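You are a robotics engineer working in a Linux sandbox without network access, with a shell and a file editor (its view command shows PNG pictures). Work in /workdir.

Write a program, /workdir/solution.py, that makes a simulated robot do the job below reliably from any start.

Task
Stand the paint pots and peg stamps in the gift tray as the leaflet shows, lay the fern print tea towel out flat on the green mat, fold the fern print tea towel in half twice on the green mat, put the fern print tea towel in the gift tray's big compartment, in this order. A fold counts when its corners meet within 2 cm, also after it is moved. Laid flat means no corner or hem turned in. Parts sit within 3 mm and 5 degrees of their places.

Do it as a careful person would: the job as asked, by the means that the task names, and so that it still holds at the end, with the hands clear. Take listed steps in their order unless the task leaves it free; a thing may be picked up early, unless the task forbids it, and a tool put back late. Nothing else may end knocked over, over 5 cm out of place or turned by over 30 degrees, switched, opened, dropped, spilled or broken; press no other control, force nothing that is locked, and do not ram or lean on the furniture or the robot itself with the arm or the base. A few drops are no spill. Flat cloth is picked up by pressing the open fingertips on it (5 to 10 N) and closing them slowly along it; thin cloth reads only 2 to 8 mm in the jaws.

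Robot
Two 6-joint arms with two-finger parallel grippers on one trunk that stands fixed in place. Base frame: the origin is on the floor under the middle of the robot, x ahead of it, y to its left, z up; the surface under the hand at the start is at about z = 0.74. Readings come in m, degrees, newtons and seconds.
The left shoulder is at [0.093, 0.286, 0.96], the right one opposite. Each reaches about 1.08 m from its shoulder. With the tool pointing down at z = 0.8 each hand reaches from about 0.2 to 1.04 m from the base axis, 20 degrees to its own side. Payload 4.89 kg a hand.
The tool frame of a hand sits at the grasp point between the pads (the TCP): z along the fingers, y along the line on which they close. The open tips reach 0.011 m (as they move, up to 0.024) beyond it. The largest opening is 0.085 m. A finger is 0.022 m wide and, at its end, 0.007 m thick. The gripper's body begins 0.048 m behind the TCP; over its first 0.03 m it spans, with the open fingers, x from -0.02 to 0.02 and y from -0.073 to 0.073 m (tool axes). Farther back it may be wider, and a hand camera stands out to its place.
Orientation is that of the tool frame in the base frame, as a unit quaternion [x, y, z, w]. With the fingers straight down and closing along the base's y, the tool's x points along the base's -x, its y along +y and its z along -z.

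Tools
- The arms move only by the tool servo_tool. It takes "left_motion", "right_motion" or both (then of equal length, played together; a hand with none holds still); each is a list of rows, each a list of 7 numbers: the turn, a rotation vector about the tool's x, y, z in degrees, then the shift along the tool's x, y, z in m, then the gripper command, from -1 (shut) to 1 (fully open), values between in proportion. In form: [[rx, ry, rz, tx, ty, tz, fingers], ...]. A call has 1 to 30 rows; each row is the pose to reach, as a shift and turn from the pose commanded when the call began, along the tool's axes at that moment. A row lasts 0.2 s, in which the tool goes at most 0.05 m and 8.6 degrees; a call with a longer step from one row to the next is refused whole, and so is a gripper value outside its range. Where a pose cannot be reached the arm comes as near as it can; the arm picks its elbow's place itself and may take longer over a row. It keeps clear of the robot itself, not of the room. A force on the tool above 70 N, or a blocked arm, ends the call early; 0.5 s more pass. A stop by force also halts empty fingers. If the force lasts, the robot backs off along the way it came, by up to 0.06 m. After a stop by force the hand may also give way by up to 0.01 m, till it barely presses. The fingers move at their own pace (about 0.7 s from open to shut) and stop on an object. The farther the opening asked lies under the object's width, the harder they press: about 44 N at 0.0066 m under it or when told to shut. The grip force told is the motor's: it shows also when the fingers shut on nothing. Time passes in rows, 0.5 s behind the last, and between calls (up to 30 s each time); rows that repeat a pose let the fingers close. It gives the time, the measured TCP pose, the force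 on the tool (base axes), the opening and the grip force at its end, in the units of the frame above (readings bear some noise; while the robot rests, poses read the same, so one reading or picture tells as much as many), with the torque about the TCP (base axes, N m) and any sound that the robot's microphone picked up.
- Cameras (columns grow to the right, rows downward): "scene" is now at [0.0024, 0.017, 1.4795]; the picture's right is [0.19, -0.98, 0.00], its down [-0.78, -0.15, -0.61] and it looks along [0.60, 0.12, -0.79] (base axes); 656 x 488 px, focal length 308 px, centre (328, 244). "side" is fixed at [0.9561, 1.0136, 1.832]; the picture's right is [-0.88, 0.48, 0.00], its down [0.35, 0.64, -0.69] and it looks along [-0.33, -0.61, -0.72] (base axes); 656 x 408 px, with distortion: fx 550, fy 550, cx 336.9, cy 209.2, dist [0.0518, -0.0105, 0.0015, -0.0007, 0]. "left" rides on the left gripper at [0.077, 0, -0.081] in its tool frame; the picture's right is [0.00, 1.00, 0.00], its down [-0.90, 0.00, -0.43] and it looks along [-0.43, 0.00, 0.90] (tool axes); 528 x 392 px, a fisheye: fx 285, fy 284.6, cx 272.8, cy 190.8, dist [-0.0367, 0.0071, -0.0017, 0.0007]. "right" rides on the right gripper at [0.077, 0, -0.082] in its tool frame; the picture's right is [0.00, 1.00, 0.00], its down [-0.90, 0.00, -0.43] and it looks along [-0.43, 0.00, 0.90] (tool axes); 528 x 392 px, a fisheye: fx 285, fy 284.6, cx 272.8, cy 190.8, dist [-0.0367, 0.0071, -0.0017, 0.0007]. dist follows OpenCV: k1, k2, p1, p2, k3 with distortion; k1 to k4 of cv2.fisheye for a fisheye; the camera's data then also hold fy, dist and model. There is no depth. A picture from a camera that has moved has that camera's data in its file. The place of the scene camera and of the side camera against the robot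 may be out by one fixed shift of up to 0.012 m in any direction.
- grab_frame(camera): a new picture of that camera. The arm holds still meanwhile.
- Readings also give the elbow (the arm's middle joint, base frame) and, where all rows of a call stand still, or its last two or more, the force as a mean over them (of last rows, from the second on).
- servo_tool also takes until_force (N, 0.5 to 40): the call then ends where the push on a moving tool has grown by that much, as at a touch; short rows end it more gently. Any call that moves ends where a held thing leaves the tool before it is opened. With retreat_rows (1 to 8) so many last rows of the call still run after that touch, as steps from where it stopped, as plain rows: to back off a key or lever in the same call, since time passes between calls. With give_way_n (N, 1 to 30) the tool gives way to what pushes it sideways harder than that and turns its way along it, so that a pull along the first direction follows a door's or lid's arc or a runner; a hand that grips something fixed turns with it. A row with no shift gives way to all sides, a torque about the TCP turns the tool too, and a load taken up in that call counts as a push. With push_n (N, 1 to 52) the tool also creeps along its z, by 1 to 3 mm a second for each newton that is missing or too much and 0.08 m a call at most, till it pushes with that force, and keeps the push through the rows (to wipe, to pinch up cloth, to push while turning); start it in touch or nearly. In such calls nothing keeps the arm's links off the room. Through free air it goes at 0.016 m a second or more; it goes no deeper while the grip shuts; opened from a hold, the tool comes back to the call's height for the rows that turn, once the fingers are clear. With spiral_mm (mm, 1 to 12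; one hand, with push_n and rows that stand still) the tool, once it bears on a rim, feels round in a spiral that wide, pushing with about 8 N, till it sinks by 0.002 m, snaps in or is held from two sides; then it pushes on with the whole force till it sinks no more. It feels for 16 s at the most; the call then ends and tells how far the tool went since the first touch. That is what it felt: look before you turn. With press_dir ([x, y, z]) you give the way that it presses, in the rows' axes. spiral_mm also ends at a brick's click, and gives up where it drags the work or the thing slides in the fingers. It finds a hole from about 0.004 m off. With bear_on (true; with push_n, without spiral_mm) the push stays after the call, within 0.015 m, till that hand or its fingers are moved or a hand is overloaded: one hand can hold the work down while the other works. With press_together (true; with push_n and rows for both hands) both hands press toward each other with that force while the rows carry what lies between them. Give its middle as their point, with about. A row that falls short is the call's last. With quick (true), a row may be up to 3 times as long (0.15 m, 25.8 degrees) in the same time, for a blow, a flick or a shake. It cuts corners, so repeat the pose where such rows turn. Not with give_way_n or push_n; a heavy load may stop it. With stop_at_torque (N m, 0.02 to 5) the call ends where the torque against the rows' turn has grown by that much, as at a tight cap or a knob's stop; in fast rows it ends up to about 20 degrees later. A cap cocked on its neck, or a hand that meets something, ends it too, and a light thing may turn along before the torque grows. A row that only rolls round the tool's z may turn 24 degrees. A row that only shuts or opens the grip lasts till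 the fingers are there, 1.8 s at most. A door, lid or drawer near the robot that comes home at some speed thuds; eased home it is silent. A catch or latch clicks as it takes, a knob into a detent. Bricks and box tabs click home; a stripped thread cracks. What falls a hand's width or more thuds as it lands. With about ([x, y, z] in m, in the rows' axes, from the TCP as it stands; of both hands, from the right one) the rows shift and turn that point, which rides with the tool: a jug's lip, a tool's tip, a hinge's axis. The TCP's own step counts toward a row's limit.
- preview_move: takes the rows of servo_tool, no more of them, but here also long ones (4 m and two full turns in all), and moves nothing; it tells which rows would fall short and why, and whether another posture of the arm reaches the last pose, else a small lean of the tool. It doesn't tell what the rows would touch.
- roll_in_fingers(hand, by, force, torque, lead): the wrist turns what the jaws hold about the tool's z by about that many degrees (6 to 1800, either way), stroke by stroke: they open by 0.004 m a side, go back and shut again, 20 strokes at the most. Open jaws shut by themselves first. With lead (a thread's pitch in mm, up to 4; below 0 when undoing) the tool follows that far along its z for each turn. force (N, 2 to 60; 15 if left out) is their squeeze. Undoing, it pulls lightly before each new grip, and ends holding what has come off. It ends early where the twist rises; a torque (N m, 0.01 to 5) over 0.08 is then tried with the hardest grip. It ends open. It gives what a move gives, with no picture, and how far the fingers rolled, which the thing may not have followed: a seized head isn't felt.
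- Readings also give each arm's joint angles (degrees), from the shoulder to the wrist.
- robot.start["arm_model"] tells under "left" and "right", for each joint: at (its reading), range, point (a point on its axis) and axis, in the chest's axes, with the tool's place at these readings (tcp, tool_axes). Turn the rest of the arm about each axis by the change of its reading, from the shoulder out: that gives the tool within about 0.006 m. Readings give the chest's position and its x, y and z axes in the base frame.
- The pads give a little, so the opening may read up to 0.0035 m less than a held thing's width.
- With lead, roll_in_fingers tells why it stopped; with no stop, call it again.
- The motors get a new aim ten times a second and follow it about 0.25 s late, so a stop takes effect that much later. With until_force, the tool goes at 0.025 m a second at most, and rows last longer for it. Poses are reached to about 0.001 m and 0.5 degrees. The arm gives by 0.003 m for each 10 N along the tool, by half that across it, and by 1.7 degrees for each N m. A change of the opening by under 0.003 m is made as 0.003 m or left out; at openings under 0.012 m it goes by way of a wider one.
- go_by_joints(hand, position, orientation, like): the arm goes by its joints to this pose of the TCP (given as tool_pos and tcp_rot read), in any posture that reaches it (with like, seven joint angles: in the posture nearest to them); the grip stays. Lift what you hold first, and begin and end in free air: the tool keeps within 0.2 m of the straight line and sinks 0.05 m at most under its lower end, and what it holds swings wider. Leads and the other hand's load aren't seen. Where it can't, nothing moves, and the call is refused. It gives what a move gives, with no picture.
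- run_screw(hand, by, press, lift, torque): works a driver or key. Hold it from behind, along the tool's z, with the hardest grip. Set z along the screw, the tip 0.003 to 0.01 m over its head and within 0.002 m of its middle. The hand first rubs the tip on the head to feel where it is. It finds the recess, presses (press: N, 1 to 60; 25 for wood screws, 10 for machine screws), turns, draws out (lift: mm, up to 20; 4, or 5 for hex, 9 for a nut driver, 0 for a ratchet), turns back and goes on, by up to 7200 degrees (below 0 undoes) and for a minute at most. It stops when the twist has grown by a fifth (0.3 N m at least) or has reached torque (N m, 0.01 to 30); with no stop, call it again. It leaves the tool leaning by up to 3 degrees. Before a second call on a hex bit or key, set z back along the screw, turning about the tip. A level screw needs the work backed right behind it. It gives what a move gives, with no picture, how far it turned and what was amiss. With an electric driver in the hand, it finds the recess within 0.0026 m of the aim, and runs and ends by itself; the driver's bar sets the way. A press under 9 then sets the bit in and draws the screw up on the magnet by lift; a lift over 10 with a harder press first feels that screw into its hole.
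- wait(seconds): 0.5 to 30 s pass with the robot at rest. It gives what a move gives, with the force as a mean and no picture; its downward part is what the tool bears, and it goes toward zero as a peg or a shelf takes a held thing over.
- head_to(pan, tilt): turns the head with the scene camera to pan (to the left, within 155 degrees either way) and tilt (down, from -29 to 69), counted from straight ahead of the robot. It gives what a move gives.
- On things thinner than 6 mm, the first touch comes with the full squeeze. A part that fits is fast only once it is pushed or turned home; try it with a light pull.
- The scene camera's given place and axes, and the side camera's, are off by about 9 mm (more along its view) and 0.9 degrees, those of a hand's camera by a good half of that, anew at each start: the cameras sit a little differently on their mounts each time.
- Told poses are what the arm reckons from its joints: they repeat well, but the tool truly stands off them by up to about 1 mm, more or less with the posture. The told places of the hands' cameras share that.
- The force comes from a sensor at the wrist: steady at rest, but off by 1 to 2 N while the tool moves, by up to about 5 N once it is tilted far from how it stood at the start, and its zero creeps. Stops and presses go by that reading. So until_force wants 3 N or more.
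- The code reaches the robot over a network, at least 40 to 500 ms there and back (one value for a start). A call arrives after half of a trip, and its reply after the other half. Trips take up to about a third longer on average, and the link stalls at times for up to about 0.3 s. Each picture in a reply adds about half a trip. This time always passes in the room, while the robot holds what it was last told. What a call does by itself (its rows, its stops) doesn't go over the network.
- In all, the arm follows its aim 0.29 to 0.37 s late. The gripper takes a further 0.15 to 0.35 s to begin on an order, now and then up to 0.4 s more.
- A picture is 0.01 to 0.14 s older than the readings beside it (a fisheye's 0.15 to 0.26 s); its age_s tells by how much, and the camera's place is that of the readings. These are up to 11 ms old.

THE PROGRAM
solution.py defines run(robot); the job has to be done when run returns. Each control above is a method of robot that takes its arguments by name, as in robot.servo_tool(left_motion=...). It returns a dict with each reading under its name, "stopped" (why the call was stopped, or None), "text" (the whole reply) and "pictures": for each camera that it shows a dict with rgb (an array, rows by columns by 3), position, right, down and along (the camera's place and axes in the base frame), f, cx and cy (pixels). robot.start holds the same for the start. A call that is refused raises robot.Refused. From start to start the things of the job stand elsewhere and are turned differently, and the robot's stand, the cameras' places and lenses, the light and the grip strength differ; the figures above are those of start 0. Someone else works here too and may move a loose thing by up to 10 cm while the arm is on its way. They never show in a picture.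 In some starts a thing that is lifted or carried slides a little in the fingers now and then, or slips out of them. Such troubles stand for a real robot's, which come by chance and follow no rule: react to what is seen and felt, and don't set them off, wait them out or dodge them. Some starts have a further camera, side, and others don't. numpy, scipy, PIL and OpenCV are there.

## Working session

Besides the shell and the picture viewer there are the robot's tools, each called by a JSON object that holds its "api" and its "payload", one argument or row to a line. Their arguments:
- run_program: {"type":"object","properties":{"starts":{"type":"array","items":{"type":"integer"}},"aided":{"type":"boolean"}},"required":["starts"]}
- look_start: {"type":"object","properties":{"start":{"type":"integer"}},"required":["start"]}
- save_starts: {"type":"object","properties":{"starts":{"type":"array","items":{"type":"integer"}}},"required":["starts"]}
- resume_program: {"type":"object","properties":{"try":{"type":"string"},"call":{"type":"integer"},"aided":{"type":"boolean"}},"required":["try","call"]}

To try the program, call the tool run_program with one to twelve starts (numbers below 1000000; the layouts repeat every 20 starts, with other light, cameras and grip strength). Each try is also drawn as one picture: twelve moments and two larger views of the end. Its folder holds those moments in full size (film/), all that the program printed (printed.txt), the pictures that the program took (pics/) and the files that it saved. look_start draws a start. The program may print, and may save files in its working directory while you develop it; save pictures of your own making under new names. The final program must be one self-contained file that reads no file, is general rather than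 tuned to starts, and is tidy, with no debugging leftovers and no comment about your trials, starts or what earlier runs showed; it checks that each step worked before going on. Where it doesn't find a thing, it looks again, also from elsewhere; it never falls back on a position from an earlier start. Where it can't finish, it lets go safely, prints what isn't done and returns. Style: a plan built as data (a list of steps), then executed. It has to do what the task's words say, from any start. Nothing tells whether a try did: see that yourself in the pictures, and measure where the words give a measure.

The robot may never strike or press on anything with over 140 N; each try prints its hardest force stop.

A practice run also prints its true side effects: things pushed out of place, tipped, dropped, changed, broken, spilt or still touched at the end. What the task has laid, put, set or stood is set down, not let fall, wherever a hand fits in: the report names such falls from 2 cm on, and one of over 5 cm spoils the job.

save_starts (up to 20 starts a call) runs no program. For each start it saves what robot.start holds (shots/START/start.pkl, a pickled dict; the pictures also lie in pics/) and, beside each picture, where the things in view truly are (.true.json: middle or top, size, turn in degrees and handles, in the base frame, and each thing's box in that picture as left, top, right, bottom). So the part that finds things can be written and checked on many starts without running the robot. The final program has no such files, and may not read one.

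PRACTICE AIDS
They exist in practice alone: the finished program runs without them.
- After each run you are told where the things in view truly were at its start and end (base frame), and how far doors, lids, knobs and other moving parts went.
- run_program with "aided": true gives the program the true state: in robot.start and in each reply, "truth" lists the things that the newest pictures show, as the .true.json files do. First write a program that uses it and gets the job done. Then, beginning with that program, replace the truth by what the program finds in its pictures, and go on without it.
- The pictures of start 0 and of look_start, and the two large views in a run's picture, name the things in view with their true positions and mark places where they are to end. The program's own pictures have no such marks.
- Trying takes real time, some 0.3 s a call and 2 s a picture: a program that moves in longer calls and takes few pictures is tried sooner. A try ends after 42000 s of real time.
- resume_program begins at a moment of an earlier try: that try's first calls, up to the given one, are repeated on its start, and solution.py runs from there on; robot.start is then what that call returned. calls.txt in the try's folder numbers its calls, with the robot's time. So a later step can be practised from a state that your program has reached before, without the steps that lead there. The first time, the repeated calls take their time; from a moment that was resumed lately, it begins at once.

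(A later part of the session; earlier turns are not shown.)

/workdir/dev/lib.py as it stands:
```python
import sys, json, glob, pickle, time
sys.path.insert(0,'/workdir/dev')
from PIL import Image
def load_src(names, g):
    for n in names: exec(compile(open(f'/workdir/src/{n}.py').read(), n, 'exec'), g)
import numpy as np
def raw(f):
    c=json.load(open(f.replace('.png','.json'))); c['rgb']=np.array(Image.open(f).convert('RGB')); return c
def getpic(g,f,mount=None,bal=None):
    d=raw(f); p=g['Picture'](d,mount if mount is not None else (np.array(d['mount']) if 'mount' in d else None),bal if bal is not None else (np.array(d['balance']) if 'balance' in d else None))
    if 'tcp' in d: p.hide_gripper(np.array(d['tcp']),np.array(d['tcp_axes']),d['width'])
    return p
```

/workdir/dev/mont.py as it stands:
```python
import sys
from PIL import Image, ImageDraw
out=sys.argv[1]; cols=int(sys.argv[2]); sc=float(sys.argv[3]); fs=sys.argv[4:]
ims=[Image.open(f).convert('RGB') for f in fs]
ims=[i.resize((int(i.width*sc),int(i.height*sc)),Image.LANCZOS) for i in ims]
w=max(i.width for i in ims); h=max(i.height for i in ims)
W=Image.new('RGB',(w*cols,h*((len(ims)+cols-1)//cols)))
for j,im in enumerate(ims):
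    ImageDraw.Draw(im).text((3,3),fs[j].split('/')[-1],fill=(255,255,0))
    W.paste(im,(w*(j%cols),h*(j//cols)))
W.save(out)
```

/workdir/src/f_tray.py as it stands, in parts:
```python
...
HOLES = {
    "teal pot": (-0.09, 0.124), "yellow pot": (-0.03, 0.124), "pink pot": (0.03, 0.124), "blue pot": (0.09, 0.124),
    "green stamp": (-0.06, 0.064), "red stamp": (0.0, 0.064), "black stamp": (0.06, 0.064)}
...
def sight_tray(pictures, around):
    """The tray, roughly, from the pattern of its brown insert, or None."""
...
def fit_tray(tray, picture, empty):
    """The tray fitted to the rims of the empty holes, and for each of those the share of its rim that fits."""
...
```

{"api": "run_program", "payload": {
  "starts": [0,2,3,5,7,9],
  "aided": true
}}

```text
start 0: the program ran to its end; ended at 432 s after 220 calls; force stops 0; side effects: none; picture: runs/015_start0/film.png
truly, at the start (base frame, m): gift tray middle [0.612, 0.49, 0.754], turned -98.0 degrees; teal fabric paint pot middle [0.612, -0.24, 0.771], turned -87.0 degrees; yellow fabric paint pot middle [0.47, -0.307, 0.771], turned 51.0 degrees; pink fabric paint pot middle [0.711, -0.329, 0.771], turned -5.0 degrees; blue fabric paint pot middle [0.679, -0.273, 0.771], turned -115.0 degrees; green peg stamp middle [0.555, -0.323, 0.771], turned 93.0 degrees; red peg stamp middle [0.611, -0.309, 0.771], turned 152.0 degrees; black peg stamp middle [0.55, -0.244, 0.771], turned 173.0 degrees; fern print tea towel middle [0.574, -0.001, 0.761], its own corners [[0.685, 0.059, 0.75], [0.612, -0.033, 0.741], [0.479, -0.048, 0.741], [0.48, 0.116, 0.744]], 24% lying open; green mat top [0.575, 0.07, 0.74], turned -90.0 degrees; gift tray's big compartment top [0.552, 0.498, 0.745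], turned -98.0 degrees; small parts board middle [0.584, -0.282, 0.744], turned -87.0 degrees; gift set leaflet middle [0.902, 0.068, 0.873], turned -89.0 degrees
truly, at the end (base frame, m): gift tray middle [0.612, 0.49, 0.754], turned -98.0 degrees; teal fabric paint pot middle [0.748, 0.562, 0.767], turned -86.0 degrees; yellow fabric paint pot middle [0.739, 0.502, 0.767], turned 93.0 degrees; pink fabric paint pot middle [0.731, 0.442, 0.767], turned 40.0 degrees; blue fabric paint pot middle [0.721, 0.382, 0.767], turned -71.0 degrees; green peg stamp middle [0.684, 0.54, 0.767], turned 99.0 degrees; red peg stamp middle [0.676, 0.481, 0.767], turned -178.0 degrees; black peg stamp middle [0.667, 0.421, 0.767], turned 88.0 degrees; fern print tea towel middle [0.575, -0.002, 0.759], its own corners [[0.686, 0.058, 0.749], [0.612, -0.033, 0.741], [0.479, -0.048, 0.741], [0.482, 0.111, 0.745]], 24% lying open; green mat top [0.575, 0.07, 0.74], turned -90.0 degrees; gift tray's big compartment top [0.552, 0.498, 0.745], turned -98.0 degrees; small parts board middle [0.584, -0.282, 0.744], turned -87.0 degrees
the yellow pot slipped out; looking again
the black stamp slipped out; looking again
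the black stamp slipped out; looking again
packed 7 t 431.9 real 468

start 2: the program ran to its end; ended at 562 s after 310 calls; force stops 0; side effects: none; picture: runs/015_start2/film.png
truly, at the start (base frame, m): gift tray middle [0.713, 0.503, 0.754], turned 99.0 degrees; teal fabric paint pot middle [0.766, -0.251, 0.771], turned -86.0 degrees; yellow fabric paint pot middle [0.865, -0.352, 0.771], turned -64.0 degrees; pink fabric paint pot middle [0.57, -0.189, 0.758], turned -134.0 degrees; blue fabric paint pot middle [0.799, -0.337, 0.771], turned -36.0 degrees; green peg stamp middle [0.711, -0.335, 0.771], turned 94.0 degrees; red peg stamp middle [0.831, -0.246, 0.771], turned 134.0 degrees; black peg stamp middle [0.716, -0.273, 0.771], turned 118.0 degrees; fern print tea towel middle [0.766, 0.024, 0.76], its own corners [[0.873, 0.07, 0.748], [0.808, -0.019, 0.741], [0.696, -0.062, 0.741], [0.703, 0.159, 0.741]], 24% lying open; green mat top [0.725, 0.07, 0.74], turned -90.0 degrees; gift tray's big compartment top [0.772, 0.512, 0.745], turned 99.0 degrees; small parts board middle [0.739, -0.293, 0.744], turned -86.0 degrees
truly, at the end (base frame, m): gift tray middle [0.713, 0.503, 0.754], turned 99.0 degrees; teal fabric paint pot middle [0.604, 0.395, 0.767], turned -155.0 degrees; yellow fabric paint pot middle [0.596, 0.453, 0.767], turned -109.0 degrees; pink fabric paint pot middle [0.587, 0.513, 0.767], turned -18.0 degrees; blue fabric paint pot middle [0.577, 0.573, 0.767], turned -75.0 degrees; green peg stamp middle [0.66, 0.433, 0.767], turned 95.0 degrees; red peg stamp middle [0.651, 0.492, 0.767], turned 105.0 degrees; black peg stamp middle [0.617, 0.218, 0.755], turned -90.0 degrees; fern print tea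 towel middle [0.766, 0.024, 0.76], its own corners [[0.873, 0.07, 0.748], [0.808, -0.019, 0.741], [0.696, -0.062, 0.741], [0.703, 0.159, 0.741]], 24% lying open; green mat top [0.725, 0.07, 0.74], turned -90.0 degrees; gift tray's big compartment top [0.772, 0.512, 0.745], turned 99.0 degrees; small parts board middle [0.739, -0.293, 0.744], turned -86.0 degrees
the teal pot slipped out; looking again
the black stamp slipped out; looking again
the way to the black stamp is blocked; looking again
the way to the black stamp is blocked; looking again
the way to the black stamp is blocked; looking again
the way to the black stamp is blocked; looking again
the way to the black stamp is blocked; looking again
FAILED the black stamp isn't in its hole
packed 6 t 562.3 real 575

start 3: the program ran to its end; ended at 487 s after 251 calls; force stops 0; side effects: none; picture: runs/015_start3/film.png
truly, at the start (base frame, m): gift tray middle [0.825, 0.397, 0.754], turned 77.0 degrees; teal fabric paint pot middle [0.816, -0.381, 0.771], turned 148.0 degrees; yellow fabric paint pot middle [0.669, -0.448, 0.771], turned -160.0 degrees; pink fabric paint pot middle [0.606, -0.352, 0.758], turned -85.0 degrees; blue fabric paint pot middle [0.883, -0.424, 0.771], turned -89.0 degrees; green peg stamp middle [0.818, -0.463, 0.771], turned -152.0 degrees; red peg stamp middle [0.882, -0.344, 0.771], turned 131.0 degrees; black peg stamp middle [0.748, -0.386, 0.771], turned -92.0 degrees; fern print tea towel middle [0.816, -0.076, 0.76], its own corners [[0.923, -0.03, 0.748], [0.858, -0.119, 0.741], [0.746, -0.162, 0.741], [0.753, 0.059, 0.741]], 24% lying open; green mat top [0.775, -0.03, 0.74], turned -90.0 degrees; gift tray's big compartment top [0.884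, 0.383, 0.745], turned 77.0 degrees
truly, at the end (base frame, m): gift tray middle [0.821, 0.398, 0.754], turned 78.0 degrees; teal fabric paint pot middle [0.682, 0.335, 0.767], turned 151.0 degrees; yellow fabric paint pot middle [0.694, 0.394, 0.767], turned 5.0 degrees; pink fabric paint pot middle [0.706, 0.454, 0.767], turned -15.0 degrees; blue fabric paint pot middle [0.719, 0.512, 0.767], turned -56.0 degrees; green peg stamp middle [0.746, 0.353, 0.767], turned -153.0 degrees; red peg stamp middle [0.758, 0.411, 0.767], turned 176.0 degrees; black peg stamp middle [0.772, 0.471, 0.767], turned -49.0 degrees; fern print tea towel middle [0.816, -0.076, 0.76], its own corners [[0.923, -0.03, 0.748], [0.858, -0.119, 0.741], [0.746, -0.162, 0.741], [0.753, 0.059, 0.741]], 24% lying open; green mat top [0.775, -0.03, 0.74], turned -90.0 degrees; gift tray's big compartment top [0.88, 0.386, 0.745], turned 78.0 degrees; small parts board middle [0.787, -0.385, 0.744], turned -89.0 degrees
the yellow pot slipped out; looking again
the yellow pot slipped out; looking again
the pink pot slipped out; looking again
the pink pot slipped out; looking again
packed 7 t 486.5 real 507

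start 5: the program ran to its end; ended at 408 s after 215 calls; force stops 0; side effects: none; picture: runs/015_start5/film.png
truly, at the start (base frame, m): gift tray middle [0.717, 0.508, 0.754], turned -102.0 degrees; teal fabric paint pot middle [0.715, -0.25, 0.771], turned -90.0 degrees; yellow fabric paint pot middle [0.81, -0.259, 0.771], turned 40.0 degrees; pink fabric paint pot middle [0.505, -0.364, 0.758], turned 93.0 degrees; blue fabric paint pot middle [0.78, -0.33, 0.771], turned -90.0 degrees; green peg stamp middle [0.653, -0.33, 0.771], turned 90.0 degrees; red peg stamp middle [0.705, -0.333, 0.771], turned -127.0 degrees; black peg stamp middle [0.664, -0.268, 0.771], turned 125.0 degrees; fern print tea towel middle [0.716, 0.024, 0.76], its own corners [[0.823, 0.07, 0.748], [0.758, -0.019, 0.741], [0.646, -0.062, 0.741], [0.653, 0.159, 0.741]], 24% lying open; green mat top [0.675, 0.07, 0.74], turned -90.0 degrees; gift tray's big compartment top [0.658, 0.52, 0.745], turned -102.0 degrees; small parts board middle [0.685, -0.29, 0.744], turned -90.0 degrees
truly, at the end (base frame, m): gift tray middle [0.717, 0.508, 0.754], turned -102.0 degrees; teal fabric paint pot middle [0.856, 0.571, 0.767], turned -115.0 degrees; yellow fabric paint pot middle [0.844, 0.512, 0.767], turned 89.0 degrees; pink fabric paint pot middle [0.832, 0.453, 0.767], turned 165.0 degrees; blue fabric paint pot middle [0.819, 0.395, 0.767], turned -38.0 degrees; green peg stamp middle [0.792, 0.554, 0.767], turned 82.0 degrees; red peg stamp middle [0.779, 0.496, 0.767], turned -83.0 degrees; black peg stamp middle [0.767, 0.436, 0.767], turned 165.0 degrees; fern print tea towel middle [0.716, 0.024, 0.76], its own corners [[0.823, 0.07, 0.748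], [0.758, -0.019, 0.741], [0.646, -0.062, 0.741], [0.653, 0.159, 0.741]], 24% lying open; green mat top [0.675, 0.07, 0.74], turned -90.0 degrees; gift tray's big compartment top [0.658, 0.52, 0.745], turned -102.0 degrees; small parts board middle [0.685, -0.29, 0.744], turned -90.0 degrees
the teal pot slipped out; looking again
the pink pot slipped out; looking again
the pink pot slipped out; looking again
packed 7 t 408.2 real 418

start 7: the program ran to its end; ended at 336 s after 171 calls; force stops 0; side effects: none; picture: runs/015_start7/film.png
truly, at the start (base frame, m): gift tray middle [0.734, 0.566, 0.754], turned 127.0 degrees; teal fabric paint pot middle [0.715, -0.302, 0.771], turned -99.0 degrees; yellow fabric paint pot middle [0.58, -0.334, 0.771], turned -135.0 degrees; pink fabric paint pot middle [0.577, -0.232, 0.771], turned -84.0 degrees; blue fabric paint pot middle [0.761, -0.367, 0.771], turned 17.0 degrees; green peg stamp middle [0.657, -0.354, 0.771], turned -16.0 degrees; red peg stamp middle [0.761, -0.235, 0.771], turned -138.0 degrees; black peg stamp middle [0.656, -0.263, 0.771], turned 1.0 degrees; fern print tea towel middle [0.668, 0.006, 0.758], its own corners [[0.771, 0.07, 0.753], [0.707, -0.028, 0.741], [0.635, -0.099, 0.741], [0.66, 0.118, 0.765]], 26% lying open; green mat top [0.675, 0.07, 0.74], turned -90.0 degrees; gift tray's big compartment top [0.782, 0.601, 0.745], turned 127.0 degrees; small parts board middle [0.685, -0.29, 0.744], turned -90.0 degrees
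truly, at the end (base frame, m): gift tray middle [0.734, 0.566, 0.754], turned 127.0 degrees; teal fabric paint pot middle [0.689, 0.419, 0.767], turned -99.0 degrees; yellow fabric paint pot middle [0.653, 0.468, 0.767], turned -150.0 degrees; pink fabric paint pot middle [0.617, 0.516, 0.767], turned -98.0 degrees; blue fabric paint pot middle [0.581, 0.563, 0.767], turned 1.0 degrees; green peg stamp middle [0.719, 0.479, 0.767], turned -15.0 degrees; red peg stamp middle [0.683, 0.528, 0.767], turned -138.0 degrees; black peg stamp middle [0.647, 0.576, 0.767], turned 6.0 degrees; fern print tea towel middle [0.668, 0.006, 0.758], its own corners [[0.771, 0.07, 0.753], [0.707, -0.028, 0.741], [0.635, -0.099, 0.741], [0.66, 0.118, 0.765]], 26% lying open; green mat top [0.675, 0.07, 0.74], turned -90.0 degrees; gift tray's big compartment top [0.782, 0.601, 0.745], turned 127.0 degrees; small parts board middle [0.685, -0.29, 0.744], turned -90.0 degrees
packed 7 t 336.1 real 344

start 9: the program ran to its end; ended at 770 s after 411 calls; force stops 0; side effects: none; picture: runs/015_start9/film.png
truly, at the start (base frame, m): gift tray middle [0.792, 0.438, 0.754], turned -167.0 degrees; teal fabric paint pot middle [0.762, -0.37, 0.771], turned -98.0 degrees; yellow fabric paint pot middle [0.628, -0.432, 0.771], turned -98.0 degrees; pink fabric paint pot middle [0.652, -0.273, 0.758], turned 174.0 degrees; blue fabric paint pot middle [0.816, -0.458, 0.771], turned -98.0 degrees; green peg stamp middle [0.742, -0.459, 0.771], turned 49.0 degrees; red peg stamp middle [0.827, -0.378, 0.771], turned 122.0 degrees; black peg stamp middle [0.701, -0.361, 0.771], turned 162.0 degrees; fern print tea towel middle [0.766, -0.076, 0.76], its own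 corners [[0.873, -0.03, 0.748], [0.808, -0.119, 0.741], [0.696, -0.162, 0.741], [0.703, 0.059, 0.741]], 24% lying open; green mat top [0.725, -0.03, 0.74], turned -90.0 degrees; gift tray's big compartment top [0.779, 0.497, 0.745], turned -167.0 degrees
truly, at the end (base frame, m): gift tray middle [0.791, 0.441, 0.754], turned -169.0 degrees; teal fabric paint pot middle [0.78, 0.44, 0.767], turned -101.0 degrees; yellow fabric paint pot middle [0.845, 0.326, 0.767], turned -96.0 degrees; pink fabric paint pot middle [0.787, 0.314, 0.767], turned 115.0 degrees; blue fabric paint pot middle [0.728, 0.302, 0.767], turned -99.0 degrees; green peg stamp middle [0.864, 0.391, 0.767], turned 33.0 degrees; red peg stamp middle [0.805, 0.378, 0.767], turned 107.0 degrees; black peg stamp middle [0.745, 0.366, 0.767], turned 161.0 degrees; fern print tea towel middle [0.766, -0.076, 0.76], its own corners [[0.873, -0.03, 0.748], [0.808, -0.119, 0.741], [0.696, -0.162, 0.741], [0.703, 0.059, 0.741]], 24% lying open; green mat top [0.725, -0.03, 0.74], turned -90.0 degrees; gift tray's big compartment top [0.779, 0.5, 0.745], turned -169.0 degrees; small parts board middle [0.727, -0.405, 0.744], turned -98.0 degrees
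the teal pot slipped out; looking again
the teal pot's hole isn't to be seen; looking again
the teal pot's hole isn't to be seen; looking again
the teal pot slipped out; looking again
the teal pot's hole isn't to be seen; looking again
the teal pot slipped out; looking again
the teal pot's hole isn't to be seen; looking again
the teal pot's hole isn't to be seen; looking again
FAILED the teal pot isn't in its hole
packed 6 t 770.3 real 863
```

```bash
cd /workdir; for s in 0 2 3 5; do echo == $s; grep -v ' pic ' runs/015_start$s/log.txt | grep -B2 -A4 'TROUBLE the .* slipped' | grep -v 'search\|hover (\|^--' | sed 's/the commanded pose.*got//' | cut -c1-230 | head -16; done
```

```text
== 0
[  94.2 c49] insert (<yellow pot S [518. 218. 762.] err [ 0.2 -0.5  0.4] tilt 0>, 0)
[ 100.5 c52]    stop: stopped in row 4 (left hand): the held thing left the tool; the commanded pose is now the measured one  ([0.5674, 0.2809, 0.8532], [-0.4, -0.3, 0.8], 0.0293)
[ 100.5 c52] insert TROUBLE the yellow pot slipped out
[ 124.0 c65]    hover -> (<yellow pot S [520. 219. 762.] err [-0.8 -0.3  0.4] tilt 0>, p022_left, 0)
[ 124.0 c65] insert (<yellow pot S [520. 219. 762.] err [-0.8 -0.3  0.4] tilt 0>, 0)
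[ 319.9 c162] pass_on (right, <black stamp S [ 550. -243.  771.] err [ 0.1  1.4 -0.1] tilt 0>, 0, [518.8 218.5])
[ 327.5 c165]    stop: stopped in row 10 (right hand): the held thing left the tool; the commanded pose is now the measured one  ([0.474, 0.4902, 0.979], [0.7, 0.4, 0.3], 0.0456) ([0.5406, -0.1044, 0.8771], [0.8, 0.4, -0.8], 0.022
[ 327.5 c165] pass_on TROUBLE the black stamp slipped out
[ 342.8 c175]    hover -> (<black stamp L-87 [ 547. -158.  755.] err [ 0.7  0.3 -0.4] tilt 90>, p044_right, -86.93)
[ 342.8 c175] lay_out (right, <black stamp L92 [ 547. -158.  755.] err [ 0.7  0.3 -0.4] tilt 90>, -86.93, [518.8 218.5])
[ 349.8 c178] lay_out TROUBLE the black stamp slipped out
[ 354.5 c179]    stop: stopped in row 19 (right hand): the force on the tool changed by as much as was asked;   ([0.5279, 0.094, 0.7778], [0.2, 1.0, 1.2], 0.0296)
[ 373.4 c188]    hover -> (<black stamp L44 [522. 101. 755.] err [ 0.6  0.6 -1.4] tilt 94>, p047_left, 45)
== 2
[  46.3 c28] insert (<teal pot S [617. 220. 762.] err [-0.5  0.6  0.4] tilt 0>, 0)
[  52.5 c31]    stop: stopped in row 7 (left hand): the held thing left the tool; the commanded pose is now the measured one  ([0.6454, 0.3953, 0.8622], [0.2, -1.4, -0.4], 0.0287)
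[  52.5 c31] insert TROUBLE the teal pot slipped out
[  72.0 c42]    hover -> (<teal pot L70 [610. 256. 758.] err [-0.9  0.9 -0.3] tilt 90>, p017_left, 69.28)
[  72.0 c42] lay_out (left, <teal pot L-109 [610. 256. 758.] err [-0.9  0.9 -0.3] tilt 90>, 69.28, [617.3 218.6])
[ 401.1 c210] insert (<black stamp S [616. 220. 762.] err [ 0.   0.7 -0.1] tilt 0>, 0)
[ 407.4 c213]    stop: stopped in row 8 (left hand): the held thing left the tool; the commanded pose is now the measured one  ([0.6571, 0.4359, 0.8593], [-0.6, -0.8, -0.3], 0.0228)
[ 407.4 c213] insert TROUBLE the black stamp slipped out
[ 419.9 c223]    hover -> (<black stamp L99 [654. 264. 755.] err [ 0.1 -0.3 -0.4] tilt 90>, p051_left, -82.23)
[ 419.9 c223] lay_out (left, <black stamp L99 [654. 264. 755.] err [ 0.1 -0.3 -0.4] tilt 90>, -82.23, [617.3 218.6])
== 3
[  71.2 c41] pass_on (right, <yellow pot S [ 668. -450.  771.] err [-1.  -1.5  0.4] tilt 0>, 0, [665.7 118. ])
[  78.8 c44]    stop: stopped in row 10 (right hand): the held thing left the tool; the commanded pose is now the measured one  ([0.6717, 0.3892, 0.98], [-0.2, -0.9, 0.2], 0.0516) ([0.6669, -0.2839, 0.8776], [0.0, -0.4, -0.1], 0.0
[  78.8 c44] pass_on TROUBLE the yellow pot slipped out
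[  92.6 c53]    hover -> (<yellow pot L13 [ 619. -417.  758.] err [-0.6 -0.8 -0.3] tilt 90>, p019_right, 13)
[  92.6 c53] lay_out (right, <yellow pot L-166 [ 619. -417.  758.] err [-0.6 -0.8 -0.3] tilt 90>, 13, [665.7 118. ])
[ 103.2 c56] lay_out TROUBLE the yellow pot slipped out
[ 108.1 c57]    stop: stopped in row 19 (right hand): the force on the tool changed by as much as was asked;   ([0.6653, 0.1, 0.7737], [0.0, -0.6, 1.0], 0.0357)
[ 123.3 c66]    hover -> (<yellow pot L36 [665. 102. 758.] err [-0.9  0.9 -0.3] tilt 90>, p022_left, 35.95)
[ 167.1 c90] lay_out (right, <pink pot L-167 [ 597. -316.  758.] err [-0.2 -0.6 -0.3] tilt 90>, 11.41, [665.7 118. ])
[ 174.6 c93]    stop: stopped in row 11 (right hand): the held thing left the tool; the commanded pose is now the measured one  ([0.6711, 0.389, 0.9801], [0.2, -1.3, 0.2], 0.0516) ([0.6126, -0.2169, 0.8635], [0.1, -0.6, 0.0], 0.02
[ 174.6 c93] lay_out TROUBLE the pink pot slipped out
[ 188.6 c102]    hover -> (<pink pot L-13 [ 600. -218.  758.] err [-0.5 -0.3 -0.3] tilt 90>, p029_right, -12.77)
[ 188.6 c102] lay_out (right, <pink pot L166 [ 600. -218.  758.] err [-0.5 -0.3 -0.3] tilt 90>, -12.77, [665.7 118. ])
[ 198.3 c105] lay_out TROUBLE the pink pot slipped out
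[ 203.2 c106]    stop: stopped in row 19 (right hand): the force on the tool changed by as much as was asked;   ([0.6639, 0.1035, 0.7734], [0.2, -0.3, 0.3], 0.0357)
[ 218.7 c115]    hover -> (<pink pot L35 [663. 105. 758.] err [-0.9  1.2 -0.3] tilt 90>, p032_left, 36.1)
== 5
[  28.4 c20] pass_on (right, <teal pot S [ 714. -251.  771.] err [-0.8 -0.8  0.4] tilt 0>, 0, [566.6 217.8])
[  35.4 c23]    stop: stopped in row 9 (right hand): the held thing left the tool; the commanded pose is now the measured one  ([0.6337, 0.0072, 0.8762], [0.5, -0.1, -0.2], 0.0291)
[  35.4 c23] pass_on TROUBLE the teal pot slipped out
[  50.1 c32]    hover -> (<teal pot S [666. -92. 762.] err [-0.1 -0.4  0.4] tilt 0>, p015_right, 0)
[  50.1 c32] pass_on (right, <teal pot S [666. -92. 762.] err [-0.1 -0.4  0.4] tilt 0>, 0, [566.6 217.8])
[ 131.1 c74]    hover -> (<pink pot L-176 [ 504. -365.  758.] err [-0.8 -0.8 -0.3] tilt 90>, p023_right, -0.9938)
[ 131.1 c74] lay_out (right, <pink pot L-176 [ 504. -365.  758.] err [-0.8 -0.8 -0.3] tilt 90>, -0.9938, [566.6 217.8])
[ 141.7 c77] lay_out TROUBLE the pink pot slipped out
[ 146.5 c78]    stop: stopped in row 19 (right hand): the force on the tool changed by as much as was asked;   ([0.5546, 0.0927, 0.7735], [0.2, 0.2, 0.4], 0.0356)
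[ 164.8 c87]    hover -> (<pink pot L41 [555.  94. 758.] err [-0.4  1.2 -0.3] tilt 90>, p026_left, 42.06)
[ 164.8 c87] lay_out (left, <pink pot L41 [555.  94. 758.] err [-0.4  1.2 -0.3] tilt 90>, 42.06, [566.6 217.8])
[ 171.1 c90]    stop: stopped in row 8 (left hand): the held thing left the tool; the commanded pose is now the measured one  ([0.5661, 0.2131, 0.8639], [-0.3, 0.1, 0.3], 0.0291)
[ 171.1 c90] lay_out TROUBLE the pink pot slipped out
[ 184.4 c99]    hover -> (<pink pot L15 [554. 190. 758.] err [ 0.2  0.7 -0.3] tilt 90>, p029_left, 17.22)
[ 184.4 c99] lay_out (left, <pink pot L15 [554. 190. 758.] err [ 0.2  0.7 -0.3] tilt 90>, 17.22, [566.6 217.8])
```

```bash
cd /workdir; grep -v ' pic ' runs/015_start9/log.txt | sed 's/the commanded pose.*got//' | cut -c1-200 | sed -n 5,32p; echo; grep -v ' pic ' runs/015_start2/log.txt | sed 's/the commanded pose.*got//' | cut -c1-200 | tail -12
```

```text
[  23.9 c18] hover (right, teal pot)
[  26.8 c20]    hover -> (<teal pot S [ 761. -368.  771.] err [-1.   1.8  0.4] tilt 0>, p012_right, 0)
[  26.8 c20] pass_on (right, <teal pot S [ 761. -368.  771.] err [-1.   1.8  0.4] tilt 0>, 0, [615.9 118.7])
[  38.4 c24]    stop: stopped in row 10 (right hand): the force on the tool changed by as much as was asked;   ([0.6156, 0.1188, 0.7896], [0.5, -0.1, 0.8], 0.0357)
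[  41.1 c26] hover (left, teal pot)
[  46.9 c28]    hover -> (<teal pot S [617. 119. 762.] err [-0.4  1.2  0.4] tilt 0>, p013_left, 0)
[  46.9 c28] insert (<teal pot S [617. 119. 762.] err [-0.4  1.2  0.4] tilt 0>, 0)
[  53.7 c31]    stop: stopped in row 8 (left hand): the held thing left the tool; the commanded pose is now the measured one  ([0.828, 0.2579, 0.8589], [0.1, 0.0, 0.4], 0.0291)
[  53.7 c31] insert TROUBLE the teal pot slipped out
[  58.0 c34] search (teal pot)
[  62.2 c38] hover (left, teal pot)
[  65.3 c40]    hover -> (<teal pot S [732. 204. 762.] err [-0.6  1.4  0.4] tilt 0>, p016_left, 0)
[  65.3 c40] insert (<teal pot S [732. 204. 762.] err [-0.6  1.4  0.4] tilt 0>, 0)
[  72.3 c43] sight_hole (teal pot, 0, 0.852)
[  86.0 c55] sight_hole TROUBLE the teal pot's hole isn't to be seen
[  86.0 c55] insert TROUBLE the teal pot's hole isn't to be seen
[  98.1 c57]    stop: stopped in row 22 (left hand): the force on the tool changed by as much as was asked;   ([0.7912, 0.4403, 0.7974], [0.3, 0.4, 1.2], 0.0357)
[ 102.8 c60] search (teal pot)
[ 106.6 c64] hover (left, teal pot)
[ 108.8 c66]    hover -> (<teal pot S [781. 441. 768.] err [-1.2  1.   1.4] tilt 0>, p025_left, 0)
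[ 108.8 c66] pass_on (left, <teal pot S [781. 441. 768.] err [-1.2  1.   1.4] tilt 0>, 0, [615.9 118.7])
[ 119.2 c70]    stop: stopped in row 11 (left hand): the force on the tool changed by as much as was asked;   ([0.6162, 0.1185, 0.788], [0.6, -0.7, 0.9], 0.0357)
[ 122.0 c72] hover (left, teal pot)
[ 123.2 c74]    hover -> (<teal pot S [616. 120. 762.] err [-0.6  0.7  0.4] tilt 0>, p026_left, 0)
[ 123.2 c74] insert (<teal pot S [616. 120. 762.] err [-0.6  0.7  0.4] tilt 0>, 0)
[ 130.7 c77] sight_hole (teal pot, 0, 0.852)
[ 145.2 c89] sight_hole TROUBLE the teal pot's hole isn't to be seen
[ 145.2 c89] insert TROUBLE the teal pot's hole isn't to be seen

[ 539.1 c284] stand_up TROUBLE the way to the black stamp is blocked
[ 541.4 c286] search (black stamp)
[ 544.1 c290] hover (left, black stamp)
[ 546.0 c292]    hover -> (<black stamp L0 [617. 219. 755.] err [ 0.   0.7 -0.4] tilt 90>, p065_left, 0.1903)
[ 546.0 c292] lay_out (left, <black stamp L-179 [617. 219. 755.] err [ 0.   0.7 -0.4] tilt 90>, 0.1903, [617.3 218.6])
[ 547.2 c293] lay_out TROUBLE the way to the black stamp is blocked
[ 549.5 c295] search (black stamp)
[ 552.1 c299] hover (left, black stamp)
[ 554.0 c301]    hover -> (<black stamp L0 [617. 219. 755.] err [ 0.3  0.7 -0.4] tilt 90>, p068_left, -0.2751)
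[ 554.0 c301] lay_out (left, <black stamp L179 [617. 219. 755.] err [ 0.3  0.7 -0.4] tilt 90>, -0.2751, [617.3 218.6])
[ 555.2 c302] lay_out TROUBLE the way to the black stamp is blocked
[ 557.5 c304] search (black stamp)
```

```bash
cd /workdir; d=runs/015_start9; python dev/mont.py dev/m.png 3 0.8 $d/p017_left.png $d/p018_left.png $d/p019_left.png runs/015_start2/p065_left.png runs/015_start2/p051_left.png runs/015_start0/p044_right.png; cat > dev/t_x.py <<'E'
from lib import *
load_src(['a_head','b_camera','d_mat','e_parts','f_tray'],globals())
np.set_printoptions(precision=2,suppress=True,linewidth=200)
p=getpic(globals(),'/workdir/runs/015_start9/p018_left.png'); t=sight_tray([p],[0.79,0.44]); print(t.centre,t.yaw)
p=getpic(globals(),'/workdir/runs/015_start9/p019_left.png'); t2,sh=fit_tray(t,p,list(HOLES)); print(t2.centre,t2.yaw,sh)
E
python dev/t_x.py
```

```text
[0.79 0.44] 192.0
[0.79 0.44] 192.3882207170643 {'teal pot': 0.65, 'yellow pot': 0.5666666666666667, 'pink pot': 0.0, 'blue pot': 0.0, 'green stamp': 0.7166666666666667, 'red stamp': 0.08333333333333333, 'black stamp': 0.0}
```

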